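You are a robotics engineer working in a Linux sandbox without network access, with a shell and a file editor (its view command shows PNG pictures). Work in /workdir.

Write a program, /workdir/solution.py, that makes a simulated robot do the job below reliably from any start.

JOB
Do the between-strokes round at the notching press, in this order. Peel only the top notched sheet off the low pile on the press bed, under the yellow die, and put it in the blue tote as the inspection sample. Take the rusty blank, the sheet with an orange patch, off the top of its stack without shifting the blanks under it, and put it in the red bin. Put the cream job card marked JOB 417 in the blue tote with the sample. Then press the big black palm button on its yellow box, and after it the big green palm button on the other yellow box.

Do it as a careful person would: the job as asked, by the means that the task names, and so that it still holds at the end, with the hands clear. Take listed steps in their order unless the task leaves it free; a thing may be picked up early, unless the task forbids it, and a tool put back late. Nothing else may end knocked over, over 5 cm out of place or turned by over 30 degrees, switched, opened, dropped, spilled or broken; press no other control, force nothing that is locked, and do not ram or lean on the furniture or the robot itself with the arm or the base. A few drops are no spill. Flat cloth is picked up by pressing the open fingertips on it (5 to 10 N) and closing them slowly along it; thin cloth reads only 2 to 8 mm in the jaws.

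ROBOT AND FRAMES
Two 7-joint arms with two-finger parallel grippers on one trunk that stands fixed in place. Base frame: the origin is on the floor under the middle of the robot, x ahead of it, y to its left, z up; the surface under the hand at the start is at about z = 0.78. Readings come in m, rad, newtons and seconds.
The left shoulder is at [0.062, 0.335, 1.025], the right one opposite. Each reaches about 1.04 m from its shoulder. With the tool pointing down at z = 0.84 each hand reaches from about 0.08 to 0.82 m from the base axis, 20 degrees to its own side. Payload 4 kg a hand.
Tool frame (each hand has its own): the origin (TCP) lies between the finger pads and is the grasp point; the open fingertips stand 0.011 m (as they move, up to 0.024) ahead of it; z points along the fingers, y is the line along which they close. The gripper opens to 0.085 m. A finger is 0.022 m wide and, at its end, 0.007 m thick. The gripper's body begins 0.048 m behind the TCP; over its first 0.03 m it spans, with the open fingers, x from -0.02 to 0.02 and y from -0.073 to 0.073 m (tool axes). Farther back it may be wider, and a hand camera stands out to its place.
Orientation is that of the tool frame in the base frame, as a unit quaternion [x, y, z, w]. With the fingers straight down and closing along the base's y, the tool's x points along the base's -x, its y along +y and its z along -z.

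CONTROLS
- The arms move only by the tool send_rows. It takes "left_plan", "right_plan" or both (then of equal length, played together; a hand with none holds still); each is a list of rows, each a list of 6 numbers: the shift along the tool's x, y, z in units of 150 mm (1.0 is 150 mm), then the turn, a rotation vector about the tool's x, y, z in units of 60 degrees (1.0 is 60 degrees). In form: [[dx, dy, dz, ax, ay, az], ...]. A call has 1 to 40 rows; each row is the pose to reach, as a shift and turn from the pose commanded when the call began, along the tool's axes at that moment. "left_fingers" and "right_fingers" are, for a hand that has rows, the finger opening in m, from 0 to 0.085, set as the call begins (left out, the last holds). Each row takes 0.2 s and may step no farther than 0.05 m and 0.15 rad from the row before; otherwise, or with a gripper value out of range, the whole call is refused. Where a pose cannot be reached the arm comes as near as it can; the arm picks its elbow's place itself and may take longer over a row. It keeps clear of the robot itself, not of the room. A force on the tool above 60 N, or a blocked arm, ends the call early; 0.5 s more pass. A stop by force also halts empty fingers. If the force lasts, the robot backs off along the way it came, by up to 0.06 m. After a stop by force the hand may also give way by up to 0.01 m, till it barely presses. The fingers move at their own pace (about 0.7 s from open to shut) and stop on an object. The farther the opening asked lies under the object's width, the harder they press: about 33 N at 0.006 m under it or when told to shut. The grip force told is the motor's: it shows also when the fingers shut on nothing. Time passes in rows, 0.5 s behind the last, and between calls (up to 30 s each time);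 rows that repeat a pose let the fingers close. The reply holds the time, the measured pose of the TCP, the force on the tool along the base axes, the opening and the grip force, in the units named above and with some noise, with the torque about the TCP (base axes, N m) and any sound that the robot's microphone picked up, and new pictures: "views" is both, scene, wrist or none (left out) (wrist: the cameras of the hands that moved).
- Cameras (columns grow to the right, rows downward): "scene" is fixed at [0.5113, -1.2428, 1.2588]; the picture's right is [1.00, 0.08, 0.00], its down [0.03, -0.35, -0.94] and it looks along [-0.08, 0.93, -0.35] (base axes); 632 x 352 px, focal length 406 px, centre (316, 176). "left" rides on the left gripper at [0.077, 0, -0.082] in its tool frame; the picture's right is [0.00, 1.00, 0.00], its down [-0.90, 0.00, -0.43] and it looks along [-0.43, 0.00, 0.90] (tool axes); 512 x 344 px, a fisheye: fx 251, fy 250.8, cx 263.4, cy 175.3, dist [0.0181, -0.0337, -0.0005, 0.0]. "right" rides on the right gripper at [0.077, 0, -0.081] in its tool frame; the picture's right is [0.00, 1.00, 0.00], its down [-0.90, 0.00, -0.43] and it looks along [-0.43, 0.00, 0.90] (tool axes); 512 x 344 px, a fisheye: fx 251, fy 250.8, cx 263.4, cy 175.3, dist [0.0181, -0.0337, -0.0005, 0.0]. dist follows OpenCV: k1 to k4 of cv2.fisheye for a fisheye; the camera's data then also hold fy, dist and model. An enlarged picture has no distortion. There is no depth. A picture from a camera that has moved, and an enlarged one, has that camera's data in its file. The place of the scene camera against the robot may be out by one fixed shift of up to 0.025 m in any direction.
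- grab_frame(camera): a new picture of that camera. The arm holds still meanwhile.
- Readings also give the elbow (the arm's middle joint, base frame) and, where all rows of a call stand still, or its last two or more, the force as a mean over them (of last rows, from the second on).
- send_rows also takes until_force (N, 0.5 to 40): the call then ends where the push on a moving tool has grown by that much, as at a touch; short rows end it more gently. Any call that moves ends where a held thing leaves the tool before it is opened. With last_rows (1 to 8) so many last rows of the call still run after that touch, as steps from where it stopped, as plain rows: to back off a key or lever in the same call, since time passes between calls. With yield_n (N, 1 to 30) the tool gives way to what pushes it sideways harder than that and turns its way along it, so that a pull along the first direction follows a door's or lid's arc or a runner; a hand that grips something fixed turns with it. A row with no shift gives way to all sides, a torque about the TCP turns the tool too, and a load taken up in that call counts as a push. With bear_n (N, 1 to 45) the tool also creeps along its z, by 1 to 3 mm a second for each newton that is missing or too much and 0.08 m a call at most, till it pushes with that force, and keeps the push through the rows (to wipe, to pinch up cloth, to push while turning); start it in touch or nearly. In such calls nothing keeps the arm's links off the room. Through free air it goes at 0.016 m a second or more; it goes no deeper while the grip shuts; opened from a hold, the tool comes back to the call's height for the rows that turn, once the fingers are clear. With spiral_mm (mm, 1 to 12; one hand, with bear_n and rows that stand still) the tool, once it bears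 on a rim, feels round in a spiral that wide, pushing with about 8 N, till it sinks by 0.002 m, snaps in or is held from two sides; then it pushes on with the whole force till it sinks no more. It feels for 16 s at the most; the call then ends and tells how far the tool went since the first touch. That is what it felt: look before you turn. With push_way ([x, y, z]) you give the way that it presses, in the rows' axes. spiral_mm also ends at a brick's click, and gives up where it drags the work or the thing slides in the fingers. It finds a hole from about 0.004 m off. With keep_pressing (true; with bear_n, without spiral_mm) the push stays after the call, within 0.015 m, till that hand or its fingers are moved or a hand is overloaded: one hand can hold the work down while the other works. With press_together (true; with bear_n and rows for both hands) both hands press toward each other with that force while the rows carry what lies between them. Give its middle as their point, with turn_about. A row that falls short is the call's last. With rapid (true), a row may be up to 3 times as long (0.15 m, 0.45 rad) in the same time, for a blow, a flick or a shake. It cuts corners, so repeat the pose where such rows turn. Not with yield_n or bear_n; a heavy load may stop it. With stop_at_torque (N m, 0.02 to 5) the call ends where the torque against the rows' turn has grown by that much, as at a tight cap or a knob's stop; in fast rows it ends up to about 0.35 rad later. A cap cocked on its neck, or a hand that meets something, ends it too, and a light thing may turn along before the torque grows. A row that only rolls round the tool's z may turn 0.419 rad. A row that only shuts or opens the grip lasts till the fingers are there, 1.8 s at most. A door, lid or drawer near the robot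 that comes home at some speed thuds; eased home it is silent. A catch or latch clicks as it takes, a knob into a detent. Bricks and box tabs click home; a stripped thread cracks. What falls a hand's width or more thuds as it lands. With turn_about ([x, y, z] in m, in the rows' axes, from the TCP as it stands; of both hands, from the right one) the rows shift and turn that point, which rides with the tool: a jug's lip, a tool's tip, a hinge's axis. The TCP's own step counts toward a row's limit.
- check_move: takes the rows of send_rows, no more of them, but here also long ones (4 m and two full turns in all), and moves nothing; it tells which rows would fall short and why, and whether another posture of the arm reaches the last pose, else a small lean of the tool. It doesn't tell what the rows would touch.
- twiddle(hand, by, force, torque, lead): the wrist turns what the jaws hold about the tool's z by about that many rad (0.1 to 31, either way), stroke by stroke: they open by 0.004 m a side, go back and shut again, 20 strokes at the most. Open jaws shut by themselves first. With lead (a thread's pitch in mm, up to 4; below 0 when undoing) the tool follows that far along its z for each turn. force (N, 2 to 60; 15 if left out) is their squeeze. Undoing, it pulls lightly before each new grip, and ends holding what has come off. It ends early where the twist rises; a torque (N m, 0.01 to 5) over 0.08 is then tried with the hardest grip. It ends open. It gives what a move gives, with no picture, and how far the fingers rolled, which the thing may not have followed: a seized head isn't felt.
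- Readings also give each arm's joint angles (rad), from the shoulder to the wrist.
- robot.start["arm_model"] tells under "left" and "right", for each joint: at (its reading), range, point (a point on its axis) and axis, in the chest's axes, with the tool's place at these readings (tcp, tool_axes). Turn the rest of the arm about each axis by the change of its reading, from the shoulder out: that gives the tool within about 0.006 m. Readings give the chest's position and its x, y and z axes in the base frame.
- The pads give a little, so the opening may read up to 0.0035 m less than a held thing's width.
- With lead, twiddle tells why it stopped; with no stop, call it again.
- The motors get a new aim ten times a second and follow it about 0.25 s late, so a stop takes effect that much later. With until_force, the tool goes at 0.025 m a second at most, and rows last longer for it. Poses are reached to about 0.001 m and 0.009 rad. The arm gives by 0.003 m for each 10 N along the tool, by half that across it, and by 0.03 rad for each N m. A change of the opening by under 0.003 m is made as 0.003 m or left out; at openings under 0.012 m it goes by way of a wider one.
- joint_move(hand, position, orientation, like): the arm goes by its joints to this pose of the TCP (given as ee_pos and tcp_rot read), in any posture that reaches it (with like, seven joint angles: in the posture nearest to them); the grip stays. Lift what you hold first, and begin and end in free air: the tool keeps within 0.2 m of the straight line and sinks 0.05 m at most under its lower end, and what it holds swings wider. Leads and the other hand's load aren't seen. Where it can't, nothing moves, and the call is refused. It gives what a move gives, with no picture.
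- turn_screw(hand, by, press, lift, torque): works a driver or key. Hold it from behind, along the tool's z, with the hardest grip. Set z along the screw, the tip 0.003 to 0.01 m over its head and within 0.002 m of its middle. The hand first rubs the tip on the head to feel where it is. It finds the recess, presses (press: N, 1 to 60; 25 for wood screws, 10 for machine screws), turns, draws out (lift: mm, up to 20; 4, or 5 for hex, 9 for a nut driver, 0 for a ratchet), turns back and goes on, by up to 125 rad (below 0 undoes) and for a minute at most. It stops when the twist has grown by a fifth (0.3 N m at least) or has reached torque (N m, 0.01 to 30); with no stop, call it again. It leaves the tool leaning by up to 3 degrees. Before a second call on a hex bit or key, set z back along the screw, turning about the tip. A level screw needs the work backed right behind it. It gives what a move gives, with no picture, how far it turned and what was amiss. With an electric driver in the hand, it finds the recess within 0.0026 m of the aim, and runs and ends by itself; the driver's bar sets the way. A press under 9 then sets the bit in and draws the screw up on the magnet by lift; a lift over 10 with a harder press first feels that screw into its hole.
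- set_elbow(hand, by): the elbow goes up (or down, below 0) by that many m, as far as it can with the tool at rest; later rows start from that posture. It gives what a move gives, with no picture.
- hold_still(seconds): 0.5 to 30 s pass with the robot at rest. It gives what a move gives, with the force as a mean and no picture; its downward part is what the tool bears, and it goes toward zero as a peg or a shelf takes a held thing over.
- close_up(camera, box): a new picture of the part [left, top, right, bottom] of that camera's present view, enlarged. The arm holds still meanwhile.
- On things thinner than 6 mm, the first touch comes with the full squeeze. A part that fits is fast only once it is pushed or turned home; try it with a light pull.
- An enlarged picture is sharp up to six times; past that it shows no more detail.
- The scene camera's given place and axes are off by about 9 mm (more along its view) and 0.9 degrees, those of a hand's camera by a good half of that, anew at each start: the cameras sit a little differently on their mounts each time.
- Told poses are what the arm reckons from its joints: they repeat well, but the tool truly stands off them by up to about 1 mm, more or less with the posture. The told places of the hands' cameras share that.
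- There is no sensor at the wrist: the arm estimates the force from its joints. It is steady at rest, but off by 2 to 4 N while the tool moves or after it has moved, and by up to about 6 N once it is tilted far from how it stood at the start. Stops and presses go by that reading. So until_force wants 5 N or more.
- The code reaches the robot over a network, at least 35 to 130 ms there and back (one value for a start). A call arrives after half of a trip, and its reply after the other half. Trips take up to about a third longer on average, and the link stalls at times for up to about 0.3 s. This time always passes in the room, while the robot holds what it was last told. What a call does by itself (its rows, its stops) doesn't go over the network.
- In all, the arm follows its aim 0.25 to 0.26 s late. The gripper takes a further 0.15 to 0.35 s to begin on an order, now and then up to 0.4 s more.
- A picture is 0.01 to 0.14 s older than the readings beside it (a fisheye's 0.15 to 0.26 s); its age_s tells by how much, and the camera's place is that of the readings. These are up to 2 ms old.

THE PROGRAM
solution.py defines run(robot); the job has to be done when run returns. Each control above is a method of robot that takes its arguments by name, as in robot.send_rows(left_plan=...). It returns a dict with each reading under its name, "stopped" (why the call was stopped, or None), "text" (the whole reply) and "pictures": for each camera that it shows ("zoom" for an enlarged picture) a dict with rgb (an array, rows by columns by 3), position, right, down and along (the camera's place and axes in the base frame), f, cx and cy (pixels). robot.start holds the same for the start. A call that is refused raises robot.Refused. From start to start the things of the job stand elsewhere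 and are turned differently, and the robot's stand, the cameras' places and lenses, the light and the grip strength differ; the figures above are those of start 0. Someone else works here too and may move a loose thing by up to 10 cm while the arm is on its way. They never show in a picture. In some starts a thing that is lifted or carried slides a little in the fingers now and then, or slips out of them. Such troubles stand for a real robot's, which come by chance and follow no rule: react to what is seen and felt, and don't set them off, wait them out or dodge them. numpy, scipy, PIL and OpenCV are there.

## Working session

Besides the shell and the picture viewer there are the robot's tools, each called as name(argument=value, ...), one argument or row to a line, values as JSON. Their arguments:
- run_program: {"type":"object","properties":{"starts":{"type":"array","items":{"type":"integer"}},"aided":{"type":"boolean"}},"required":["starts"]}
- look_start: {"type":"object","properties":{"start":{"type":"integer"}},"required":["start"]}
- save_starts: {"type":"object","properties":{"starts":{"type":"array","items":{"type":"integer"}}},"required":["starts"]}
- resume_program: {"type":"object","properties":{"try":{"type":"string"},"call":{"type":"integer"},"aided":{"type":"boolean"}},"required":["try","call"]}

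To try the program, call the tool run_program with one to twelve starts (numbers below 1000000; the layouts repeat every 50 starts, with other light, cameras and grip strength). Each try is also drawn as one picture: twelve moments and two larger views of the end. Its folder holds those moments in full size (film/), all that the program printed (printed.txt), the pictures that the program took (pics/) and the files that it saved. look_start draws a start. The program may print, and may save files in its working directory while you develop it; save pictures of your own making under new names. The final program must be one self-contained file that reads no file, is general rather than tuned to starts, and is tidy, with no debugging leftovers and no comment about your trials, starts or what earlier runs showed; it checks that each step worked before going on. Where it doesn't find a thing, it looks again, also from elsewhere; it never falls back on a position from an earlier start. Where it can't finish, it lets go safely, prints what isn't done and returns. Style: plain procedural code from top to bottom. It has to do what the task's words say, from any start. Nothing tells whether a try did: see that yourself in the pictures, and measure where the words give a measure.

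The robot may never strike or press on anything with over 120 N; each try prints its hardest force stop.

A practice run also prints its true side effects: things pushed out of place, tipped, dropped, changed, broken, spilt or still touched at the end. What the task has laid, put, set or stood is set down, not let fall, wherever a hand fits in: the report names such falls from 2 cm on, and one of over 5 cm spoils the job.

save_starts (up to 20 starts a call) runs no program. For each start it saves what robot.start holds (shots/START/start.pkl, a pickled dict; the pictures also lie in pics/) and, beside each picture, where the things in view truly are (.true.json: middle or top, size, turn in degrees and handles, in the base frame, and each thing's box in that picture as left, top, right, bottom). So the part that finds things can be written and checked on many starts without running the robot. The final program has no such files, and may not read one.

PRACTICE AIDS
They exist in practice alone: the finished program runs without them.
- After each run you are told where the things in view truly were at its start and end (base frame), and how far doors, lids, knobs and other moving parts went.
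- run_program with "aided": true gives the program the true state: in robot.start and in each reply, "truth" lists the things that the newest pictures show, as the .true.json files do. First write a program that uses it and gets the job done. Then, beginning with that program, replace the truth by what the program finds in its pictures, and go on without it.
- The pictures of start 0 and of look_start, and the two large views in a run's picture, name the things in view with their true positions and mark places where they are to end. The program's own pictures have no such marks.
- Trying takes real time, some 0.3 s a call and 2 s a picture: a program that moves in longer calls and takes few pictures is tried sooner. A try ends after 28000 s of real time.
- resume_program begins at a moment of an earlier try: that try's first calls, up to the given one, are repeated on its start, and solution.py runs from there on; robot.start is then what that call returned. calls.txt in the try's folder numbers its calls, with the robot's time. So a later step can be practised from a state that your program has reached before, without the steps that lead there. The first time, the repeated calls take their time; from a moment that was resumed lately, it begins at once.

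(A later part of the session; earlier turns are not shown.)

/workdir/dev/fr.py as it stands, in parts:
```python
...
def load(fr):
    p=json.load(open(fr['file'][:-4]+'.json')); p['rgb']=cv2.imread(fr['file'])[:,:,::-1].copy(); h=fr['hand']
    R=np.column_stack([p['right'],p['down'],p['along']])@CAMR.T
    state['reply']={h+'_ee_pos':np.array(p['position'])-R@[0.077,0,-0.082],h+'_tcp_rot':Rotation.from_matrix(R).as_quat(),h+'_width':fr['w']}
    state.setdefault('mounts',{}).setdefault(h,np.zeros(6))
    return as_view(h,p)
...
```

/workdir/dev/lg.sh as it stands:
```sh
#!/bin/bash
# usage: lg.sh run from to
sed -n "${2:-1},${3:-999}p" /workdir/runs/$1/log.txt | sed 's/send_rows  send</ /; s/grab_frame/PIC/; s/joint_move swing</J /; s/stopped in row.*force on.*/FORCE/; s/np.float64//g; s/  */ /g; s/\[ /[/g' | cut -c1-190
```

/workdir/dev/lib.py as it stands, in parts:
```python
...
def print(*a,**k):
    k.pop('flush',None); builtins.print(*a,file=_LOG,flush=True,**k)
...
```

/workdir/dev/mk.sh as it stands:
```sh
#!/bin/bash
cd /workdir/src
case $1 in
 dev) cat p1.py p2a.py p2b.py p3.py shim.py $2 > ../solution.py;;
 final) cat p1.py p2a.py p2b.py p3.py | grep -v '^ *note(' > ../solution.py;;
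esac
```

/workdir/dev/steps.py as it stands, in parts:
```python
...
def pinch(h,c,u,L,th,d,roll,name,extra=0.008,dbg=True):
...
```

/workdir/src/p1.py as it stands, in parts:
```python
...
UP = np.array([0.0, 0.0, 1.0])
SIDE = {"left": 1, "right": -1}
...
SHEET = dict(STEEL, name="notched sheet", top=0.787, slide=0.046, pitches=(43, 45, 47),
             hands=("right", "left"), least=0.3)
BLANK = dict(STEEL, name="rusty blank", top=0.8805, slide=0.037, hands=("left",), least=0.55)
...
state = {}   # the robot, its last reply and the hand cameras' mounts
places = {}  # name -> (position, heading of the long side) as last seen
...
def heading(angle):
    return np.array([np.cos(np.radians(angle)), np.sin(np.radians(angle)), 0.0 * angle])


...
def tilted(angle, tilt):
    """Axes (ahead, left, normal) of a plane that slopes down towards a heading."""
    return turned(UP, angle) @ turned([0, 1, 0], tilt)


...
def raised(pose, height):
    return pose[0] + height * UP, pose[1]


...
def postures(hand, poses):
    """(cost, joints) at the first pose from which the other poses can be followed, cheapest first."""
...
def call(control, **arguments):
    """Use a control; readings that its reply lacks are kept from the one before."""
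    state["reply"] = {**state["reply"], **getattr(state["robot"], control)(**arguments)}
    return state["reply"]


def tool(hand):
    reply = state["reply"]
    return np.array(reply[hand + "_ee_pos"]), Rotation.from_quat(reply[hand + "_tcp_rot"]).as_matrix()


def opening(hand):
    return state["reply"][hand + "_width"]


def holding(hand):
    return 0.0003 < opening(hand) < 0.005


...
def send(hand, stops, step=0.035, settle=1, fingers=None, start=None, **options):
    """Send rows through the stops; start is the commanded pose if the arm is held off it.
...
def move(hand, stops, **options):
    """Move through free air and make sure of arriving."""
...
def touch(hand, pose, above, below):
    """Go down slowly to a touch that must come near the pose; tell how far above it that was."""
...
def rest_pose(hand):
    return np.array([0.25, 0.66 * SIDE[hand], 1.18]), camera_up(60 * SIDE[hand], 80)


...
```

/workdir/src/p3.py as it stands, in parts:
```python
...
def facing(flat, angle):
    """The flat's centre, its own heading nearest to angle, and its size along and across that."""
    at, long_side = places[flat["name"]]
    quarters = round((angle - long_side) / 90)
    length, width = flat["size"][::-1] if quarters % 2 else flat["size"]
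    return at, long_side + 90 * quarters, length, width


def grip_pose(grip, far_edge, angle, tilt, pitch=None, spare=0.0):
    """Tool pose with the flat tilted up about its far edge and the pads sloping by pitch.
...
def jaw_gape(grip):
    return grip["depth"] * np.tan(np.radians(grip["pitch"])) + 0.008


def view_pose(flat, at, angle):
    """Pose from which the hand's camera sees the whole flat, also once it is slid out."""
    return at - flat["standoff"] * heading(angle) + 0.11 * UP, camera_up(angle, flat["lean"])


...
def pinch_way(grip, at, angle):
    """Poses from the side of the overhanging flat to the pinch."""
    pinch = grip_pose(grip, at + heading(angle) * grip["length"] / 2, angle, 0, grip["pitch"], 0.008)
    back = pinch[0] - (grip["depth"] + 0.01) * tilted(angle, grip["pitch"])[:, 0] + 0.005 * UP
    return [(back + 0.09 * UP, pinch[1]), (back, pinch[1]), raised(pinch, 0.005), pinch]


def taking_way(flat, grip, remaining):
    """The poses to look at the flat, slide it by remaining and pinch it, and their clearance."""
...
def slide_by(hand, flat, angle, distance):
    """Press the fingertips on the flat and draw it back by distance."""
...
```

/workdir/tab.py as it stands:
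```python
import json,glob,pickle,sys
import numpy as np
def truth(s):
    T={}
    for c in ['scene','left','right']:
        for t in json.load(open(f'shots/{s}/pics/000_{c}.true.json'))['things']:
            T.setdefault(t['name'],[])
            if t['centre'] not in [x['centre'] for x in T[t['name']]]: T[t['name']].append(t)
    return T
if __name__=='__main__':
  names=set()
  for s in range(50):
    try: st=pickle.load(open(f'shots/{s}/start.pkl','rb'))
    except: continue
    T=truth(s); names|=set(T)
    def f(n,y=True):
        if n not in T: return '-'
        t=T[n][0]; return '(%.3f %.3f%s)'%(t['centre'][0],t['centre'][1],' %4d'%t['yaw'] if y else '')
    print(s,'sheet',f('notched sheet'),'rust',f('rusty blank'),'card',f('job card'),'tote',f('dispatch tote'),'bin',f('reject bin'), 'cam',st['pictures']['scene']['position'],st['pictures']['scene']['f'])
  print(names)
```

```bash
cd /workdir; cat > dev/plan.py <<'EOF'
import sys,pickle,types,time
sys.path.insert(0,'/workdir')
from tab import truth
exec(''.join(open('/workdir/src/'+f).read() for f in ['p1.py','p2a.py','p2b.py','p3.py']))
np.set_printoptions(precision=3,suppress=True,linewidth=200)
note=lambda *a:None
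NAMES={"blue tote":"dispatch tote","red bin":"reject bin","black":"black palm button","green":"green palm button"}
def setup(s):
    st=pickle.load(open(f'/workdir/shots/{s}/start.pkl','rb')); state.update(robot=types.SimpleNamespace(start=st),reply=dict(st)); places.clear()
    T=[t for v in truth(s).values() for t in v]
    for n,z in (("blue tote",.9),("red bin",.905),("black",.835),("green",.835),("job card",.812),("notched sheet",.787),("rusty blank",.8805)):
        t=max([t for t in T if t['name']==NAMES.get(n,n)],key=lambda t:t['centre'][2])
        places[n]=np.array([*t['centre'][:2],z]),t.get('yaw',0)+90*(n=='red bin')
    for h in SIDE: state['reply'][h+'_joint angles']=postures(h,[rest_pose(h)])[0][1]
EOF
cat > /tmp/p.py <<'EOF'
exec(open('/workdir/dev/plan.py').read())
for s in range(50):
    setup(s); out=[]
    for flat in (SHEET,BLANK):
        _,angle,length,width=facing(flat,0); row=[]
        for pitch in (25,30,33,36,39,43):
            best=(-1,)
            for skew,roll,offset in itertools.product((0,20,40,55),(1,-1),(0,-.15,.15)):
                grip=dict(angle=angle,length=length,width=width,depth=flat['depth'],pitch=pitch,roll=roll,skew=skew*roll,offset=offset*width)
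                way,gap=taking_way(flat,grip,flat['slide'])
                best=max(best,(min(gap,0.02),-skew))
            row.append('%3.0f/%-2d'%(1000*best[0],-best[1]))
        out.append(' '.join(row))
    print('%2d'%s,' | '.join(out))
EOF
python3 /tmp/p.py | awk 'NR%2==0 || NR==39'; sed -n 150,172p runs/010_start1/solution.py
```

```text
 1  -4/0    7/0    7/0    7/0    7/0    7/0  |   6/0    6/0    6/40   6/20  12/20  19/20
 3  -6/20   0/40   7/55   7/0    7/0    7/0  |   6/0    6/0    6/40   6/20  12/20  19/20
 5  -4/0    7/0    7/0    7/0    7/0    7/0  |  -4/0    2/0    6/40   6/40   8/40  15/20
 7  -5/0    7/0    7/0    7/0    7/0    7/0  |   5/0    6/0    6/40   6/20  12/20  19/20
 9  -4/0    7/0    7/0    7/0    7/0    7/0  |   6/0    6/0    6/40   6/20  12/20  19/20
11  -4/0    7/0    7/0    7/0    7/0    7/0  |   6/0    6/0    6/40   6/20  12/20  19/20
13  -4/0    7/0    7/0    7/0    7/0    7/0  |   6/0    6/0    6/40   6/20  12/20  19/20
15  -4/0    7/0    7/0    7/0    7/0    7/0  |   6/0    6/0    6/40   6/20  12/20  19/20
17  -4/0    7/0    7/0    7/0    7/0    7/0  |  -3/0    5/40   6/40   6/40   8/20  16/20
19  -4/0    7/0    7/0    7/0    7/0    7/0  |   6/0    6/0    6/40   6/20  12/20  19/20
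21  -4/0    7/0    7/0    7/0    7/0    7/0  |   6/0    6/0    6/40   6/20  12/20  19/20
23  -4/0    7/0    7/0    7/0    7/0    7/0  |   6/0    6/0    6/40   6/20  12/20  19/20
25  -6/20   5/20   7/20   7/0    7/0    7/0  |   6/0    6/0    6/40   6/20  12/20  19/20
27  -7/20   7/0    7/0    7/0    7/0    7/0  |   6/0    6/0    6/40   6/20  12/20  19/20
29 -14/55  -0/55   7/55   7/40   7/20   7/0  |   6/0    6/0    6/40   6/20  12/20  19/20
31  -6/0    7/0    7/0    7/0    7/0    7/0  |   6/0    6/0    6/40   6/20  12/20  19/20
33  -6/20   5/0    7/0    7/0    7/0    7/0  |   6/0    6/0    6/40   6/20  12/20  19/20
35  -4/0    7/0    7/0    7/0    7/0    7/0  |   6/0    6/0    6/40   6/20  12/20  19/20
37  -4/0    7/0    7/0    7/0    7/0    7/0  |   5/0    6/0    6/40   6/20  12/20  19/20
38  -6/20   5/20   7/20   7/0    7/0    7/0  |   6/0    6/0    6/40   6/20  12/20  19/20
39  -6/20   5/20   7/20   7/0    7/0    7/0  |   6/0    6/0    6/40   6/20  12/20  19/20
41 -24/55 -24/40 -24/55 -19/55 -13/55  -5/55 |   6/0    6/0    6/40   6/20  12/20  19/20
43  -4/0    7/0    7/0    7/0    7/0    7/0  |   6/0    6/0    6/40   6/20  12/20  19/20
45  -4/0    7/0    7/0    7/0    7/0    7/0  |   6/0    6/0    6/40   6/20  12/20  19/20
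47  -4/0    7/0    7/0    7/0    7/0    7/0  |   6/0    6/0    6/40   6/20  12/20  19/20
49 -14/55  -0/55   7/55   7/55   7/40   7/0  |   6/0    6/0    6/40   6/20  12/20  19/20
    go(h,[(p+0.02*Z,R),(p+0.07*Z-0.02*u,R)],step=0.02,hold=1)
def on_pad(edge,R,w,d):
    up=R[:,1]*np.sign(R[2,1]); return edge+R[:,2]*(d-tip_ahead(w))+up*w/2
def scoop(h,c,u,L,th0,th1,d,w,roll,name):
    e=c-u*L/2; far=c+u*L/2
    def edge(phi): return far+L*(-np.cos(np.radians(phi))*u+np.sin(np.radians(phi))*Z)
    R=pitched(u,th0,roll); R1=pitched(u,th1,roll)
    p=on_pad(e,R,w,d)
    go(h,[(p-0.012*u-0.06*R[:,2],R)],fingers=w); print(joints(h))
    goto(h,[(p-0.012*u-0.003*Z,R),(p-0.003*Z,R)],step=0.01,hold=1)
    show([name],cam=h)
    ph=th1-np.degrees(np.arcsin(w/2/L))
    way=[]
    for k in range(1,9):
        Rk=pitched(u,th0+(th1-th0)*k/8,roll); way.append((on_pad(edge(ph*k/8),Rk,w,d),Rk))
    go(h,way,step=0.01,hold=1); show([name],cam=h)
    go(h,[way[-1]],fingers=0,hold=4); show([name],cam=h)
    p,_=pose(h)
    go(h,[(p+0.03*Z,R1),(p+0.08*Z-0.05*u,R1),(p+0.22*Z-0.15*u,R1)],step=0.03,hold=1); show([name],cam=h)
    ts=thing(name,S['last']); p,R=pose(h)
    t=min(ts,key=lambda t:np.linalg.norm(t['centre']-p)); loc=R.T@(t['centre']-p); print('in hand',loc,'depth',tip_ahead(0)-(loc[2]-L/2))
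    return loc[2]+L/2,loc[0]
def top(name,h):
```

```bash
cd /workdir; grep -n -E "pinch\(|scoop\(|grab\(|nip\(|th=|th0" dev/e*.py | cut -c1-170 | head -30; for r in 006_start0 007_start0 007_start1 007_start2 008_start1 009_start1 009_start3 012_start1 013_start0; do echo "== $r: $(grep -h -E 'in hand|left the tool' runs/$r/printed.txt runs/$r/log.txt 2>/dev/null | cut -c1-90 | head -3 | tr '\n' '|')"; done; grep -h GRIP runs/025*/log.txt runs/019*/log.txt runs/03*/log.txt | grep "'length': 0.12," | sed -E "s/.*'pitch': ([0-9]+).*'skew': ([-0-9]+).*'hand': '(.).*/\1 \2 \3/" | sort | uniq -c
```

```text
dev/e1.py:10:    p=grab('right'); zoom_at('right',p,sh+[-0.04,0,0],110)
dev/e1.py:13:    p=grab('right'); zoom_at('right',p,sh+[-0.04,0,0],110)
dev/e1.py:17:    p=grab('left'); zoom_at('left',p,ru+[-0.04,0,0],130)
dev/e1.py:19:    p=grab('left')
dev/e1.py:21:    p=grab('right')
dev/e10.py:8:    R=pitched(u,60,0); th=46
dev/e10.py:15:    drag(h,c+0.001*Z,u,0.020,5,th=60,w=w,at_u=0.01 if L<0.1 else 0)
dev/e10.py:27:        grab(h)
dev/e10.py:33:        grab(h); print(thing(nm,S['last']))
dev/e2.py:8:    go('right',[(np.array(tt['centre'])+[0.033,0,0.2],R)]); grab('right')
dev/e2.py:15:    go('left',[(np.array(b['centre'])+[0.033,0,0.2],R)]); grab('left')
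dev/e3.py:9:    go(h,[(at(c-0.05*u+0.07*Z,R),R)]); print(joints(h)); grab(h)
dev/e3.py:20:    th=30; w=0.032; d=0.025
dev/e3.py:25:    go(h,[(tcp(e,w)-0.045*u-0.002*Z,R)],step=0.02); grab(h)
dev/e3.py:26:    go(h,[(tcp(e,w)-0.002*Z,R)],step=0.01); grab(h)
dev/e3.py:31:    go(h,[(tcp(edge(ph*k/8),w),R) for k in range(1,9)],step=0.01); grab(h)
dev/e3.py:33:    go(h,[(tcp(edge(th),0),R)],fingers=0,hold=4); grab(h)
dev/e3.py:36:    go(h,[(p+0.02*Z,R),(p+0.03*Z-0.08*u,R),(p+0.2*Z-0.12*u,R)],step=0.02); grab(h)
dev/e4.py:4:    N,th=key[min(key,key=lambda k:abs(k-robot.start['left_ee_pos'][0]))]; print('N',N,th,robot.start['left_ee_pos'])
dev/e4.py:12:        go(h,[(at(c-0.1*u+0.05*Z,R),R)]); pic=grab(h); zoom_at(h,pic,c-0.06*u,100); pile(names,h,S['last'])
dev/e4.py:22:        go(h,[(at(c-0.1*u+0.05*Z,R),R)]); pic=grab(h); zoom_at(h,pic,c-0.06*u,100); pile(names,h,S['last'])
dev/e5.py:1:def drag(h,c,u,dist,N,th=55,w=0.085,at_u=0.0):
dev/e5.py:15:def scoop(h,c,u,L,th0,th1,d,w,roll,name):
dev/e5.py:18:    R=pitched(u,th0,roll); R1=pitched(u,th1,roll)
dev/e5.py:26:        Rk=pitched(u,th0+(th1-th0)*k/8,roll); way.append((on_pad(edge(ph*k/8),Rk,w,d),Rk))
dev/e5.py:42:    reach,side=scoop(h,c,u,L,55,42,0.027,0.08,90,name)
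dev/e5.py:67:    reach,side=scoop(h,c,u,L,42,42,0.027,0.05,90,name)
dev/e6.py:20:            go(h,way,hold=1); grab(h); t=min(thing(name,S['last']),key=lambda t:-t['centre'][2]); print('RESULT',name,th,'tilt',t['tilt'],'centre shift %.1f'
dev/e7.py:10:        reach,side=pinch(h,c,u,L,th,0.032,90,name)
dev/e9.py:21:    drag(h,c+0.001*Z,u,0.018,5,th=65,w=0.06,at_u=0.01)
== 006_start0: go right t=33.8 [ 0.698  -0.1933  0.9743] err 75.2mm F [-1.4 -0.7 -1.3] w 0.0 23.9 stop st|
== 007_start0: 
== 007_start1: 
== 007_start2: 
== 008_start1: in hand [-0.0017  0.0918  0.3266] depth -0.24238842955757128|
== 009_start1: 
== 009_start3: 
== 012_start1: RESULT notched sheet 40 in hand [0.0006 0.0001 0.0527] depth 0.031509732546458946|RESULT rusty blank 42 in hand [-0.0008 -0.0009  0.0503] depth 0.033939406887644616|
== 013_start0: 
     22 41 0 l
      5 41 0 r
     15 43 0 r
      2 44 0 r
      2 45 0 r
      3 47 55 r
```

```bash
cd /workdir; cat src/t3.py; sed -n 84,88p runs/035_start188/calls.txt;  sed -n 68,72p runs/035_start191/calls.txt; cat dev/e6.py | cut -c1-220; cat runs/011_start1/log.txt | grep RESULT
```

```text
CASES={127:((0.318,0.039),dict(angle=180.0,length=0.076,width=0.127,depth=0.021,pitch=46,roll=-1,skew=-20,offset=0.0)),
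 128:((0.35,-0.338),dict(angle=90.0,length=0.127,width=0.076,depth=0.021,pitch=50,roll=-1,skew=-20,offset=0.0)),
 108:((0.318,-0.262),dict(angle=180.0,length=0.076,width=0.127,depth=0.021,pitch=46,roll=-1,skew=0,offset=0.019))}
def run(robot):
    state.update(robot=robot, reply=robot.start, mounts={})
    hand="right"; flat=CARD
    t=[t for t in robot.start["truth"] if t["name"]=="job card"][0]
    xy,grip=min(CASES.values(),key=lambda c:np.linalg.norm(np.subtract(c[0],t["centre"][:2])))
    places["job card"]=(np.array([*xy,0.812]),-90)
    def show():
        note("      ",[(t["name"][:4],t["centre"],t["yaw"],t["tilt"]) for t in state["reply"]["truth"] if t["name"] in ("job card","sanding block")])
    at, angle, length, _ = facing(flat, grip["angle"])
    way = pinch_way(grip, at, angle)
    G=jaw_gape(grip); p=grip["pitch"]
    move(hand, [raised(tool(hand), 0.04)] + way[:2], fingers=G)
    move(hand, way[2:3], step=0.01)
    sink = touch(hand, way[3], 0.003, 0.007); show(); note(sink)
    far=at+heading(angle)*length/2
    def lifted(tilt,G,back=0): return grip_pose(grip,far-back*heading(angle),angle,tilt,p,grip["depth"]*np.tan(np.radians(p-tilt))-G)
    VARIANT
    move(hand,[raised(tool(hand),0.02),raised(tool(hand),0.05)]); show()
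84 170.2 s send_rows
85 171.2 s hold_still
86 171.3 s grab_frame
87 176.4 s send_rows
88 178.2 s send_rows
68 151.7 s send_rows
69 152.8 s hold_still
70 152.8 s grab_frame
71 158.5 s send_rows
72 160.3 s send_rows
def run(robot):
    init(robot)
    for h,name,names,D in [('right','notched sheet',['notched sheet'],0.044),('left','rusty blank',['rusty blank','steel blank'],0.04)]:
        t=thing(name)[0]; c0=np.array(t['centre']); c=c0.copy(); u=hdir(t['yaw']+90); L=0.12
        R=pitched(u,55,0)
        swing(h,[(c-0.2*u+0.2*Z,R),(c,R),(c-0.1*u+0.05*Z,R),(c-0.1*u,pitched(u,45,90))])
        pile(names,h)
        for th in (50,46,42,38,34):
            need=D-(c0-c)@u
            if need>0.004:
                go(h,[(c-0.06*u+0.08*Z,pitched(u,55,0))])
                drag(h,c,u,need+0.003,7)
                t=pile(names,h)[0]; c=np.array(t['centre'])
            e=c-u*L/2; far=c+u*L/2; w=0.05; d=0.022
            def edge(phi): return far+L*(-np.cos(np.radians(phi))*u+np.sin(np.radians(phi))*Z)
            R=pitched(u,th,90); p=on_pad(e,R,w,d)
            go(h,[(p-0.008*u-0.05*R[:,2]+0.01*Z,R)],fingers=w)
            goto(h,[(p-0.008*u-0.003*Z,R),(p-0.003*Z,R)],step=0.01,hold=1)
            way=[(on_pad(edge(k*2),R,w,d),R) for k in range(1,8)]
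            go(h,way,hold=1); grab(h); t=min(thing(name,S['last']),key=lambda t:-t['centre'][2]); print('RESULT',name,th,'tilt',t['tilt'],'centre shift %.1f'%(1000*(t['centre']-c)@u),robot.start['right_grip_force'])
            go(h,way[::-1]+[(p-0.004*Z,R),(p-0.008*u-0.004*Z,R),(p-0.008*u-0.05*R[:,2]+0.01*Z,R)],step=0.01,hold=1)
            t=pile(names,h)[0]; c=np.array(t['centre'])
        go(h,[(c-0.25*u+0.25*Z+[0,-0.15 if h=='right' else 0,0],R)])
RESULT notched sheet 46 in hand [-0.0004  0.0003  0.051 ] depth 0.033243865104933955
RESULT notched sheet 40 in hand [-0.0005  0.0008  0.0503] depth 0.03392019958141184
```

```bash
cd /workdir; cat > src/t4.py <<'EOF'

def run(robot):
    state.update(robot=robot, reply=robot.start, mounts={})
    flat=FLAT; hand=HAND; name=flat["name"]
    def true():
        ts=[t for t in state["reply"]["truth"] if t["name"]==name]
        return max(ts,key=lambda t:t["centre"][2]-0.02*np.linalg.norm(np.subtract(t["centre"],HOME)[:2])*-1)
    def true_place():
        call("grab_frame",camera=hand); t=true(); places[name]=(np.array([*t["centre"][:2],flat["top"]]),t["yaw"])
    def pile(): return [t["centre"][:2] for t in sorted(state["reply"]["truth"],key=lambda t:-t["centre"][2]) if t["name"] in (name,"steel blank") and np.linalg.norm(np.subtract(t["centre"],HOME)[:2])<0.06][1:3]
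    true_place(); _,angle0,_,_=facing(flat,0)
    for pitch,depth,preload,skew,offset in VARIANTS:
        for _ in range(4):
            remaining=flat["slide"]+(places[name][0]-HOME)@heading(angle0)
            if abs(remaining)<0.002: break
            slide_by(hand,flat,angle0,remaining); move(hand,[view_pose(flat,np.array(HOME),angle0)]); true_place()
        at,angle,length,width=facing(flat,angle0); at0=at; at=at-0.001*heading(angle)
        grip=dict(angle=angle,length=length,width=width,depth=depth,pitch=pitch,roll=1,skew=skew,offset=offset)
        way=pinch_way(grip,at,angle); far=at+heading(angle)*length/2
        move(hand,[raised(tool(hand),0.04)]+way[:2],fingers=jaw_gape(grip))
        PINCH
        p,R=tool(hand); t=true(); rel=np.array(t["centre"])-p; pads=tilted(angle,pitch)
        print("RESULT",pitch,depth,preload,skew,"closed",closed,"w",opening(hand),"slid in jaws %.1f"%(1000*((np.array(t["centre"])-far)@pads[:,0]+length/2)),"tilt",t["tilt"],pile())
        if holding(hand): send(hand,arc[2:][::-1],step=0.01)
        send(hand,[tool(hand)],fingers=jaw_gape(grip),settle=3)
        send(hand,[(tool(hand)[0]+way[1][0]-way[3][0],way[1][1]),way[0]],step=0.015)
        view=view_pose(flat,np.array(HOME),angle0); move(hand,[raised(view,0.04),view],fingers=0.085); true_place()
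EOF
cat > dev/t4.py <<'EOF'
import sys,subprocess
def build(head,pinch):
    s=open('/workdir/src/t4.py').read().replace('        PINCH\n',''.join('        '+l+'\n' for l in pinch.strip('\n').split('\n')))
    open('/workdir/src/t4x.py','w').write('\n'+head+'\n'+s); subprocess.run(['/workdir/dev/mk.sh','dev','t4x.py'])
PINCH1='''
if preload:
    move(hand, way[2:3], step=0.01)
    sink = touch(hand, way[3], 0.003, 0.007) - preload
    pressed = raised(way[3], sink); send(hand, [pressed], settle=2)
else:
    sink=0; pressed=grip_pose(grip,far,angle,0,pitch); move(hand,[pressed],step=0.01)
send(hand, [pressed], start=pressed, fingers=0, settle=2)
t=true(); closed=(opening(hand),state["reply"][hand+"_grip_force"],state["reply"][hand+"_wrist_force"][2],round(1000*(t["centre"]-at0)@heading(angle)),t["tilt"])
arc = [grip_pose(grip, far + 0.004 * share * heading(angle) + (1 - share) * sink * UP, angle, pitch * share, pitch) for share in np.arange(1, 17) / 16]
send(hand, arc, start=pressed)
'''
EOF
python3 - <<'EOF'
exec(open('/workdir/dev/t4.py').read())
build('FLAT=SHEET;HAND="right";HOME=(0.819,-0.103,0.787);VARIANTS=[(33,0.031,0,0,0),(36,0.031,0,0,0),(39,0.031,0,0,0),(39,0.033,0.007,0,0),(43,0.031,0.007,0,0),(30,0.029,0,0,0),(45,0.031,0.007,0,0)]',PINCH1)
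EOF
```

```text
(no output)
```

resume_program(
  try="035_start188",
  call=86,
  aided=true,
)

```text
start 188: the program crashed; ended at 387 s after 109 calls; force stops 0; side effects: tote is still touched; picture: runs/036_start188/film.png
truly, at the start (base frame, m): notched sheet middle [0.819, -0.103, 0.787], turned -77.0 degrees; dispatch tote middle [0.367, -0.309, 0.84], turned 71.0 degrees; rusty blank middle [0.702, 0.334, 0.88], turned -90.0 degrees; reject bin middle [0.285, 0.346, 0.842], turned 178.0 degrees; job card middle [0.3, 0.076, 0.811], turned -90.0 degrees; black palm button middle [0.535, 0.08, 0.849], slid to -0.0 (shut 0.0, open 0.006); green palm button middle [0.535, -0.3, 0.849], slid to -0.0 (shut 0.0, open 0.006); counter reset button middle [0.515, 0.255, 0.852], slid to -0.0 (shut 0.0, open 0.005); sanding block middle [0.3, 0.076, 0.795], turned -90.0 degrees; mode selector middle [0.53, 0.35, 0.854], turned to 0.0 degrees (shut 0.0, open 60.0)
truly, at the end (base frame, m): notched sheet middle [0.773, -0.11, 0.787], turned -69.0 degrees; dispatch tote middle [0.367, -0.309, 0.84], turned 71.0 degrees; rusty blank middle [0.702, 0.334, 0.88], turned -90.0 degrees; reject bin middle [0.285, 0.346, 0.842], turned 178.0 degrees; job card middle [0.3, 0.076, 0.811], turned -90.0 degrees; black palm button middle [0.535, 0.08, 0.849], slid to -0.0 (shut 0.0, open 0.006); green palm button middle [0.535, -0.3, 0.849], slid to -0.0 (shut 0.0, open 0.006); notched sheet middle [0.807, -0.097, 0.781], turned -82.0 degrees; notched sheet middle [0.811, -0.094, 0.782], turned -83.0 degrees; notched sheet middle [0.813, -0.096, 0.783], turned -82.0 degrees; notched sheet middle [0.816, -0.097, 0.785], turned -81.0 degrees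; notched sheet middle [0.818, -0.1, 0.786], turned -78.0 degrees; steel offcut middle [0.927, -0.306, 0.788], turned -90.0 degrees; steel blank middle [0.967, -0.106, 0.915], turned -90.0 degrees; mobile phone middle [0.956, -0.295, 0.801], turned -81.0 degrees; stripper plate middle [0.982, -0.105, 0.932], slid to -0.0 (shut 0.0, open 0.014)
truly, parts that move: black palm button slides from 0 (shut) to 6 (open) mm: -0 at the start, -0 to -0 on the way, -0 at the end; green palm button slides from 0 (shut) to 6 (open) mm: -0 at the start, -0 to -0 on the way, -0 at the end; counter reset button slides from 0 (shut) to 5 (open) mm: -0 at the start, -0 to -0 on the way, -0 at the end; mode selector turns from 0 (shut) to 60 (open) degrees: 0 at the start, 0 to 0 on the way, 0 at the end; stop button slides from 0 (shut) to 5 (open) mm: -0 at the start, -0 to -0 on the way, -0 at the end; start button slides from 0 (shut) to 5 (open) mm: -0 at the start, -0 to -0 on the way, -0 at the end; emergency stop knob slides from 0 (shut) to 8 (open) mm: 0 at the start, 0 to 0 on the way, 0 at the end; mains isolator turns from 0 (shut) to 90 (open) degrees: 90 at the start, 90 to 90 on the way, 90 at the end
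RESULT 33 0.031 0 0 closed (0.0132, 31.0, 9.8, 4, 6) w 0.0007 slid in jaws 4.3 tilt 33 [[0.814, -0.101], [0.813, -0.098]]
RESULT 36 0.031 0 0 closed (0.0151, 30.8, 10.9, 5, 6) w 0.0007 slid in jaws 4.3 tilt 36 [[0.814, -0.1], [0.813, -0.097]]
RESULT 39 0.031 0 0 closed (0.0168, 30.8, 10.3, 5, 6) w 0.0007 slid in jaws 3.4 tilt 39 [[0.814, -0.101], [0.812, -0.098]]
RESULT 39 0.033 0.007 0 closed (0.0228, 30.6, 13.5, 1, 0) w 0.0007 slid in jaws 2.9 tilt 39 [[0.816, -0.101], [0.814, -0.097]]
RESULT 43 0.031 0.007 0 closed (0.0245, 30.5, 12.4, 2, 0) w 0.0007 slid in jaws 3.4 tilt 43 [[0.818, -0.1], [0.816, -0.097]]
Traceback (most recent call last):
  File "solution.py", line 1176, in run
    move(hand,[raised(tool(hand),0.04)]+way[:2],fingers=jaw_gape(grip))
    ~~~~^^^^^^^^^^^^^^^^^^^^^^^^^^^^^^^^^^^^^^^^^^^^^^^^^^^^^^^^^^^^^^^
  File "solution.py", line 274, in move
    raise RuntimeError(f"the {hand} hand did not arrive ({stopped or 'out of reach'})")
RuntimeError: the right hand did not arrive (stopped in row 2 (right hand): the arm was blocked (hand on something outside); the commanded pose is now the measured one)
```

```bash
cd /workdir; python3 - <<'EOF'
exec(open('/workdir/dev/t4.py').read())
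build('FLAT=SHEET;HAND="right";HOME=(0.819,-0.103,0.787);VARIANTS=[(42,0.031,0,0,0),(45,0.031,0,0,0),(45,0.034,0,0,0),(45,0.031,0.007,0,0),(45,0.034,0.007,0,0),(48,0.031,0,0,0),(48,0.034,0.007,0,0),(48,0.035,0,0,0)]',PINCH1)
EOF
```

```text
(no output)
```

resume_program(
  try="035_start188",
  call=86,
  aided=true,
)

```text
start 188: the program ran to its end; ended at 497 s after 174 calls; force stops 0; side effects: none; picture: runs/037_start188/film.png
truly, at the start (base frame, m): notched sheet middle [0.819, -0.103, 0.787], turned -77.0 degrees; dispatch tote middle [0.367, -0.309, 0.84], turned 71.0 degrees; rusty blank middle [0.702, 0.334, 0.88], turned -90.0 degrees; reject bin middle [0.285, 0.346, 0.842], turned 178.0 degrees; job card middle [0.3, 0.076, 0.811], turned -90.0 degrees; black palm button middle [0.535, 0.08, 0.849], slid to -0.0 (shut 0.0, open 0.006); green palm button middle [0.535, -0.3, 0.849], slid to -0.0 (shut 0.0, open 0.006); counter reset button middle [0.515, 0.255, 0.852], slid to -0.0 (shut 0.0, open 0.005); sanding block middle [0.3, 0.076, 0.795], turned -90.0 degrees; mode selector middle [0.53, 0.35, 0.854], turned to 0.0 degrees (shut 0.0, open 60.0)
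truly, at the end (base frame, m): notched sheet middle [0.807, -0.101, 0.787], turned -68.0 degrees; dispatch tote middle [0.367, -0.309, 0.84], turned 71.0 degrees; rusty blank middle [0.702, 0.334, 0.88], turned -90.0 degrees; reject bin middle [0.285, 0.346, 0.842], turned 178.0 degrees; job card middle [0.3, 0.076, 0.811], turned -90.0 degrees; black palm button middle [0.535, 0.08, 0.849], slid to -0.0 (shut 0.0, open 0.006); notched sheet middle [0.809, -0.097, 0.781], turned -82.0 degrees; notched sheet middle [0.811, -0.099, 0.783], turned -81.0 degrees; notched sheet middle [0.814, -0.1, 0.784], turned -80.0 degrees; notched sheet middle [0.81, -0.095, 0.78], turned -83.0 degrees; notched sheet middle [0.813, -0.097, 0.783], turned -82.0 degrees; notched sheet middle [0.816, -0.098, 0.785], turned -81.0 degrees; notched sheet middle [0.812, -0.095, 0.782], turned -83.0 degrees; notched sheet middle [0.818, -0.101, 0.786], turned -78.0 degrees; steel blank middle [0.967, -0.106, 0.915], turned -90.0 degrees; shank nut middle [0.939, -0.149, 1.039], turned to 0.0 degrees (shut 0.0, open 360.0)
truly, parts that move: black palm button slides from 0 (shut) to 6 (open) mm: -0 at the start, -0 to -0 on the way, -0 at the end; green palm button slides from 0 (shut) to 6 (open) mm: -0 at the start, -0 to -0 on the way, -0 at the end; counter reset button slides from 0 (shut) to 5 (open) mm: -0 at the start, -0 to -0 on the way, -0 at the end; mode selector turns from 0 (shut) to 60 (open) degrees: 0 at the start, 0 to 0 on the way, 0 at the end; shank nut turns from 0 (shut) to 360 (open) degrees: 0 at the start, 0 to 0 on the way, 0 at the end; stripper plate slides from 0 (shut) to 14 (open) mm: -0 at the start, -0 to -0 on the way, -0 at the end; short clamp nut turns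 from 0 (shut) to 360 (open) degrees: 0 at the start, 0 to 0 on the way, 0 at the end; short strap clamp slides from 0 (shut) to 26 (open) mm: 0 at the start, 0 to 0 on the way, 0 at the end
RESULT 42 0.031 0 0 closed (0.0, 25.4, 5.1, 35, 0) w 0.0 slid in jaws 42.1 tilt 0 [[0.815, -0.101], [0.814, -0.098]]
RESULT 45 0.031 0 0 closed (0.0065, 30.2, 8.7, 27, 0) w 0.0 slid in jaws 44.2 tilt 0 [[0.815, -0.101], [0.813, -0.098]]
RESULT 45 0.034 0 0 closed (0.0, 21.0, 11.9, 40, 1) w 0.0 slid in jaws 45.6 tilt 0 [[0.816, -0.101], [0.814, -0.097]]
RESULT 45 0.031 0.007 0 closed (0.0259, 31.0, 12.1, 3, 0) w 0.0007 slid in jaws 3.6 tilt 45 [[0.815, -0.101], [0.814, -0.098]]
RESULT 45 0.034 0.007 0 closed (0.0281, 30.7, 12.7, 3, 2) w 0.0007 slid in jaws -0.1 tilt 46 [[0.817, -0.101], [0.815, -0.098]]
RESULT 48 0.031 0 0 closed (0.0, 24.7, 3.7, 37, 0) w 0.0 slid in jaws 45.5 tilt 0 [[0.819, -0.101], [0.817, -0.098]]
RESULT 48 0.034 0.007 0 closed (0.0257, 26.5, 14.2, 12, 0) w 0.0 slid in jaws 44.0 tilt 0 [[0.819, -0.101], [0.817, -0.098]]
RESULT 48 0.035 0 0 closed (0.0089, 31.1, 10.6, 30, 1) w 0.0 slid in jaws 43.0 tilt 0 [[0.818, -0.101], [0.816, -0.098]]
```

```bash
cd /workdir; cat > /tmp/p.py <<'EOF'
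exec(open('/workdir/dev/plan.py').read())
setup(41); flat=SHEET
_,angle,length,width=facing(flat,0)
for depth in (0.031,0.034):
  for pitch in (39,42,44,45,47):
    row=[]
    for skew in (0,20,40,48,55,62,70,-20,-40,-55,-70):
        best=max((taking_way(flat,dict(angle=angle,length=length,width=width,depth=depth,pitch=pitch,roll=roll,skew=skew,offset=offset*width),flat['slide'])[1],roll,offset) for roll in (1,-1) for offset in (0,-.15,.15,-.3,.3))
        row.append('%d:%.0f(%d %.2f)'%(skew,1000*best[0],*best[1:]))
    print(depth,pitch,*row)
EOF
python3 /tmp/p.py; python3 - <<'EOF'
exec(open('/workdir/dev/t4.py').read())
P=PINCH1.replace('send(hand, [pressed], start=pressed, fingers=0, settle=2)','send(hand, [pressed], start=pressed, fingers=depth*np.tan(np.radians(pitch))-0.004, settle=2)').replace('send(hand, arc, start=pressed)','send(hand, arc, start=pressed, fingers=0)')
build('FLAT=SHEET;HAND="right";HOME=(0.819,-0.103,0.787);VARIANTS=[(47,0.031,0.007,55,-0.027),(47,0.034,0.007,55,-0.027),(47,0.034,0.011,55,-0.027),(47,0.031,0.011,55,-0.027),(45,0.034,0.009,55,-0.05)]',P)
EOF
```

```text
0.031 39 0:-43(1 0.30) 20:-16(-1 -0.30) 40:1(-1 -0.30) 48:7(-1 -0.30) 55:7(-1 -0.15) 62:7(-1 0.00) 70:7(-1 0.30) -20:-44(1 0.15) -40:-29(1 0.30) -55:-29(1 0.00) -70:-32(1 0.00)
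0.031 42 0:-37(1 -0.15) 20:-12(-1 -0.30) 40:7(-1 -0.30) 48:7(-1 -0.15) 55:7(-1 0.00) 62:7(1 -0.30) 70:7(1 -0.15) -20:-42(1 -0.15) -40:-30(-1 0.30) -55:-24(1 0.00) -70:-26(1 0.00)
0.031 44 0:-32(1 -0.30) 20:-8(-1 -0.30) 40:7(-1 -0.30) 48:7(-1 -0.15) 55:7(-1 0.00) 62:7(1 -0.30) 70:7(1 -0.15) -20:-38(1 -0.15) -40:-27(1 0.30) -55:-21(1 0.15) -70:-22(1 -0.30)
0.031 45 0:-29(-1 -0.30) 20:-6(-1 -0.30) 40:7(-1 -0.30) 48:7(-1 0.00) 55:7(-1 0.15) 62:7(1 -0.30) 70:7(1 -0.15) -20:-36(1 -0.15) -40:-25(1 0.30) -55:-19(1 0.15) -70:-19(1 -0.30)
0.031 47 0:-22(-1 -0.30) 20:-0(-1 -0.30) 40:7(-1 -0.15) 48:7(1 -0.30) 55:7(1 -0.30) 62:7(1 -0.15) 70:7(1 0.00) -20:-31(1 -0.30) -40:-20(1 0.30) -55:-15(1 0.15) -70:-14(1 -0.30)
0.034 39 0:-40(1 0.30) 20:-16(-1 -0.30) 40:2(-1 -0.30) 48:7(-1 -0.30) 55:7(-1 -0.15) 62:7(-1 0.00) 70:7(1 -0.30) -20:-40(1 0.15) -40:-29(-1 0.30) -55:-27(1 0.00) -70:-30(1 0.00)
0.034 42 0:-38(1 -0.30) 20:-12(-1 -0.30) 40:7(-1 -0.30) 48:7(-1 -0.15) 55:7(-1 0.00) 62:7(1 -0.30) 70:7(1 -0.15) -20:-42(1 0.30) -40:-30(-1 0.30) -55:-24(1 0.00) -70:-24(1 0.00)
0.034 44 0:-32(1 -0.30) 20:-7(-1 -0.30) 40:7(-1 -0.30) 48:7(-1 -0.15) 55:7(-1 0.15) 62:7(1 -0.30) 70:7(1 -0.15) -20:-39(1 0.30) -40:-26(1 0.30) -55:-20(1 0.15) -70:-20(1 0.00)
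0.034 45 0:-28(1 -0.30) 20:-5(-1 -0.30) 40:7(-1 -0.15) 48:7(-1 0.00) 55:7(1 -0.30) 62:7(1 -0.15) 70:7(1 -0.15) -20:-37(1 -0.30) -40:-24(1 0.30) -55:-17(1 0.15) -70:-18(1 0.00)
0.034 47 0:-21(-1 -0.30) 20:1(-1 -0.30) 40:7(-1 -0.15) 48:7(1 -0.30) 55:7(1 -0.15) 62:7(1 0.00) 70:7(1 0.00) -20:-31(1 -0.30) -40:-19(1 0.30) -55:-14(1 0.15) -70:-13(1 -0.30)
```

resume_program(
  try="035_start191",
  call=70,
  aided=true,
)

```text
start 191: the program ran to its end; ended at 407 s after 127 calls; force stops 0; side effects: none; picture: runs/038_start191/film.png
truly, at the start (base frame, m): notched sheet middle [0.819, -0.103, 0.787], turned -77.0 degrees; dispatch tote middle [0.461, -0.138, 0.84], turned 180.0 degrees; rusty blank middle [0.702, 0.334, 0.88], turned -90.0 degrees; reject bin middle [0.353, 0.472, 0.842], turned 90.0 degrees; job card middle [0.3, 0.054, 0.811], turned -90.0 degrees; black palm button middle [0.535, 0.08, 0.849], slid to -0.0 (shut 0.0, open 0.006); green palm button middle [0.535, -0.3, 0.849], slid to -0.0 (shut 0.0, open 0.006); counter reset button middle [0.515, 0.255, 0.852], slid to -0.0 (shut 0.0, open 0.005); mode selector middle [0.53, 0.35, 0.854], turned to 0.0 degrees (shut 0.0, open 60.0); stop button middle [0.52, 0.415, 0.852], slid to -0.0 (shut 0.0, open 0.005); start button middle [0.52, 0.465, 0.852], slid to -0.0 (shut 0.0, open 0.005); mains isolator middle [0.43, -0.78, 0.863], turned to 90.0 degrees (shut 0.0, open 90.0); sanding block middle [0.3, 0.054, 0.795], turned -90.0 degrees; emergency stop knob middle [0.535, 0.53, 0.869], slid to 0.0 (shut 0.0, open 0.008); steel blank middle [0.702, 0.334, 0.879], turned -91.0 degrees; steel blank middle [0.702, 0.334, 0.879], turned -91.0 degrees
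truly, at the end (base frame, m): notched sheet middle [0.784, -0.117, 0.787], turned -65.0 degrees; dispatch tote middle [0.461, -0.138, 0.84], turned 180.0 degrees; rusty blank middle [0.702, 0.334, 0.88], turned -90.0 degrees; reject bin middle [0.353, 0.472, 0.842], turned 90.0 degrees; job card middle [0.3, 0.054, 0.811], turned -90.0 degrees; black palm button middle [0.535, 0.08, 0.849], slid to -0.0 (shut 0.0, open 0.006); green palm button middle [0.535, -0.3, 0.849], slid to -0.0 (shut 0.0, open 0.006); notched sheet middle [0.81, -0.097, 0.781], turned -80.0 degrees; notched sheet middle [0.814, -0.096, 0.783], turned -80.0 degrees; notched sheet middle [0.816, -0.097, 0.785], turned -79.0 degrees; notched sheet middle [0.813, -0.094, 0.782], turned -82.0 degrees; notched sheet middle [0.818, -0.1, 0.786], turned -76.0 degrees; steel blank middle [0.967, -0.106, 0.915], turned -90.0 degrees; shank nut middle [0.939, -0.149, 1.039], turned to 0.0 degrees (shut 0.0, open 360.0); stripper plate middle [0.982, -0.105, 0.932], slid to -0.0 (shut 0.0, open 0.014); steel offcut middle [0.927, -0.306, 0.788], turned -90.0 degrees
truly, parts that move: black palm button slides from 0 (shut) to 6 (open) mm: -0 at the start, -0 to -0 on the way, -0 at the end; green palm button slides from 0 (shut) to 6 (open) mm: -0 at the start, -0 to -0 on the way, -0 at the end; counter reset button slides from 0 (shut) to 5 (open) mm: -0 at the start, -0 to -0 on the way, -0 at the end; mode selector turns from 0 (shut) to 60 (open) degrees: 0 at the start, 0 to 0 on the way, 0 at the end; stop button slides from 0 (shut) to 5 (open) mm: -0 at the start, -0 to -0 on the way, -0 at the end; start button slides from 0 (shut) to 5 (open) mm: -0 at the start, -0 to -0 on the way, -0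 at the end; mains isolator turns from 0 (shut) to 90 (open) degrees: 90 at the start, 90 to 90 on the way, 90 at the end; emergency stop knob slides from 0 (shut) to 8 (open) mm: 0 at the start, 0 to 0 on the way, 0 at the end
RESULT 47 0.031 0.007 55 closed (0.029, 1.5, 1.0, 4, 0) w 0.0007 slid in jaws 8.4 tilt 47 [[0.815, -0.1], [0.813, -0.097]]
RESULT 47 0.034 0.007 55 closed (0.0329, 1.0, 1.8, 3, 0) w 0.0007 slid in jaws 8.7 tilt 46 [[0.814, -0.101], [0.812, -0.098]]
RESULT 47 0.034 0.011 55 closed (0.0325, 1.0, 1.2, 2, 0) w 0.0007 slid in jaws 1.4 tilt 46 [[0.815, -0.102], [0.813, -0.099]]
RESULT 47 0.031 0.011 55 closed (0.0297, 1.7, 1.6, 1, 0) w 0.0007 slid in jaws -2.9 tilt 46 [[0.816, -0.102], [0.814, -0.099]]
RESULT 45 0.034 0.009 55 closed (0.0315, 5.4, 12.8, 0, 1) w 0.0007 slid in jaws 4.8 tilt 45 [[0.817, -0.101], [0.815, -0.098]]
```

```bash
cd /workdir; dev/lg.sh 038_start191 | grep -v HELD | sed -n '3,10p;52,62p' | cut -c1-130;  python3 - <<'EOF'
exec(open('/workdir/dev/t4.py').read())
P=PINCH1.replace('send(hand, [pressed], start=pressed, fingers=0, settle=2)','send(hand, [pressed], start=pressed, fingers=depth*np.tan(np.radians(pitch))-0.004, settle=2)').replace('send(hand, arc, start=pressed)','send(hand, arc, start=pressed, fingers=0)')
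build('FLAT=SHEET;HAND="right";HOME=(0.819,-0.103,0.787);VARIANTS=[(36,0.033,0.007,0,0),(39,0.033,0.007,0,0),(45,0.033,0.007,0,0),(45,0.033,0.011,0,0),(48,0.033,0.007,0,0),(48,0.033,0.011,0,0),(51,0.033,0.011,0,0)]',P)
EOF
```

```text
 3 160.0 r move [0.7395 -0.1586 0.7944] F [1. 1.3 -0.6] w 0.0413 0.0 
 4 162.0 r touch [0.7399 -0.1587 0.7877] F [1.2 1.1 1.6] w 0.0416 0.4 the force on the tool change
 5 163.1 r send_rows send [0.7401 -0.1587 0.7869] F [0. 1.6 9.4] w 0.042 1.9 
 6 165.8 r send_rows send [0.742 -0.1589 0.7918] F [1. 2.4 1. ] w 0.029 1.5 the held thing left the tool
 7 169.8 r send_rows send [0.7717 -0.1529 0.8771] F [-0.5 0.5 -2.4] w 0.0007 34.3 
 8 173.5 r send_rows send [0.7414 -0.1591 0.8013] F [1.3 1.5 0. ] w 0.0 30.3 the held thing left the tool
 9 175.4 r send_rows send [0.7414 -0.1588 0.8014] F [1.3 1.5 0. ] w 0.0413 0.0 
 10 178.0 r send_rows send [0.7121 -0.166 0.9146] F [1.2 1.4 -0.8] w 0.0413 0.1 
 48 250.9 r slide_by [0.8297 -0.1001 0.8016] F [-0.9 0.7 5.7] w 0.0851 0.2 
 49 255.1 r slide_by [0.7751 -0.1216 0.8016] F [1.9 2.5 6.8] w 0.0851 0.3 
 50 256.1 r slide_by [0.7728 -0.1225 0.8199] F [0.6 0.6 -1.3] w 0.0851 0.0 
 51 257.7 r move [0.6868 -0.1332 0.8979] F [1.3 -0.2 1.1] w 0.0851 0.0 
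 52 257.7 r PIC true_place [0.6868 -0.1332 0.8979] F [1.3 -0.2 1.1] w 0.0851 0.0 
 TRUE notched sheet [0.791, -0.117, 0.787] -68.0 tilt 0
 53 259.8 r move<slide_by [0.7903 -0.117 0.8118] F [-0.2 0.4 0.7] w 0.0851 0.0 
 54 262.0 r touch<slide_by [0.7914 -0.1173 0.8022] F [0.4 1.6 2.1] w 0.0851 0.1 the force on the tool change
 55 263.1 r slide_by [0.7913 -0.1173 0.802 ] F [-0.3 0.2 4.9] w 0.0851 0.0 
 56 265.1 r slide_by [0.7756 -0.1232 0.8016] F [3.2 1.6 7.7] w 0.0851 0.9 
 57 266.2 r slide_by [0.7738 -0.1243 0.8198] F [-0.9 0.1 -0.1] w 0.0851 0.1 
```

resume_program(
  try="035_start188",
  call=86,
  aided=true,
)

```text
start 188: the program ran to its end; ended at 472 s after 156 calls; force stops 0; side effects: none; picture: runs/039_start188/film.png
truly, at the start (base frame, m): notched sheet middle [0.819, -0.103, 0.787], turned -77.0 degrees; dispatch tote middle [0.367, -0.309, 0.84], turned 71.0 degrees; rusty blank middle [0.702, 0.334, 0.88], turned -90.0 degrees; reject bin middle [0.285, 0.346, 0.842], turned 178.0 degrees; job card middle [0.3, 0.076, 0.811], turned -90.0 degrees; black palm button middle [0.535, 0.08, 0.849], slid to -0.0 (shut 0.0, open 0.006); green palm button middle [0.535, -0.3, 0.849], slid to -0.0 (shut 0.0, open 0.006); counter reset button middle [0.515, 0.255, 0.852], slid to -0.0 (shut 0.0, open 0.005); sanding block middle [0.3, 0.076, 0.795], turned -90.0 degrees; mode selector middle [0.53, 0.35, 0.854], turned to 0.0 degrees (shut 0.0, open 60.0)
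truly, at the end (base frame, m): notched sheet middle [0.813, -0.101, 0.787], turned -67.0 degrees; dispatch tote middle [0.367, -0.309, 0.84], turned 71.0 degrees; rusty blank middle [0.702, 0.334, 0.88], turned -90.0 degrees; reject bin middle [0.285, 0.346, 0.842], turned 178.0 degrees; job card middle [0.3, 0.076, 0.811], turned -90.0 degrees; black palm button middle [0.535, 0.08, 0.849], slid to -0.0 (shut 0.0, open 0.006); notched sheet middle [0.811, -0.097, 0.781], turned -80.0 degrees; notched sheet middle [0.812, -0.096, 0.78], turned -82.0 degrees; notched sheet middle [0.815, -0.098, 0.783], turned -79.0 degrees; notched sheet middle [0.815, -0.094, 0.782], turned -81.0 degrees; notched sheet middle [0.819, -0.099, 0.784], turned -77.0 degrees; notched sheet middle [0.818, -0.096, 0.783], turned -79.0 degrees; notched sheet middle [0.822, -0.097, 0.785], turned -77.0 degrees; notched sheet middle [0.826, -0.1, 0.786], turned -76.0 degrees; steel blank middle [0.967, -0.106, 0.915], turned -90.0 degrees; shank nut middle [0.939, -0.149, 1.039], turned to 0.0 degrees (shut 0.0, open 360.0)
truly, parts that move: black palm button slides from 0 (shut) to 6 (open) mm: -0 at the start, -0 to -0 on the way, -0 at the end; green palm button slides from 0 (shut) to 6 (open) mm: -0 at the start, -0 to -0 on the way, -0 at the end; counter reset button slides from 0 (shut) to 5 (open) mm: -0 at the start, -0 to -0 on the way, -0 at the end; mode selector turns from 0 (shut) to 60 (open) degrees: 0 at the start, 0 to 0 on the way, 0 at the end; shank nut turns from 0 (shut) to 360 (open) degrees: 0 at the start, 0 to 0 on the way, 0 at the end; stripper plate slides from 0 (shut) to 14 (open) mm: -0 at the start, -0 to -0 on the way, -0 at the end; short clamp nut turns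 from 0 (shut) to 360 (open) degrees: 0 at the start, 0 to 0 on the way, 0 at the end; short strap clamp slides from 0 (shut) to 26 (open) mm: 0 at the start, 0 to 0 on the way, 0 at the end
RESULT 36 0.033 0.007 0 closed (0.0211, 17.4, 15.1, 1, 0) w 0.0007 slid in jaws 3.9 tilt 36 [[0.816, -0.1], [0.814, -0.097]]
RESULT 39 0.033 0.007 0 closed (0.024, 16.7, 13.3, 1, 0) w 0.0007 slid in jaws 3.9 tilt 39 [[0.819, -0.1], [0.817, -0.097]]
RESULT 45 0.033 0.007 0 closed (0.0312, 16.3, 11.6, 0, 0) w 0.0007 slid in jaws 4.0 tilt 45 [[0.82, -0.1], [0.817, -0.097]]
RESULT 45 0.033 0.011 0 closed (0.0312, 16.0, 16.9, 0, 0) w 0.0007 slid in jaws 2.7 tilt 45 [[0.821, -0.1], [0.818, -0.097]]
RESULT 48 0.033 0.007 0 closed (0.0336, 1.2, 3.3, 6, 0) w 0.0 slid in jaws 45.9 tilt 0 [[0.822, -0.099], [0.819, -0.097]]
RESULT 48 0.033 0.011 0 closed (0.0324, 26.4, 15.5, 2, 0) w 0.0089 slid in jaws 39.9 tilt 1 [[0.819, -0.097], [0.822, -0.1]]
RESULT 51 0.033 0.011 0 closed (0.0377, 1.0, 4.0, 8, 0) w 0.0 slid in jaws 48.1 tilt 0 [[0.826, -0.1], [0.822, -0.097]]
```

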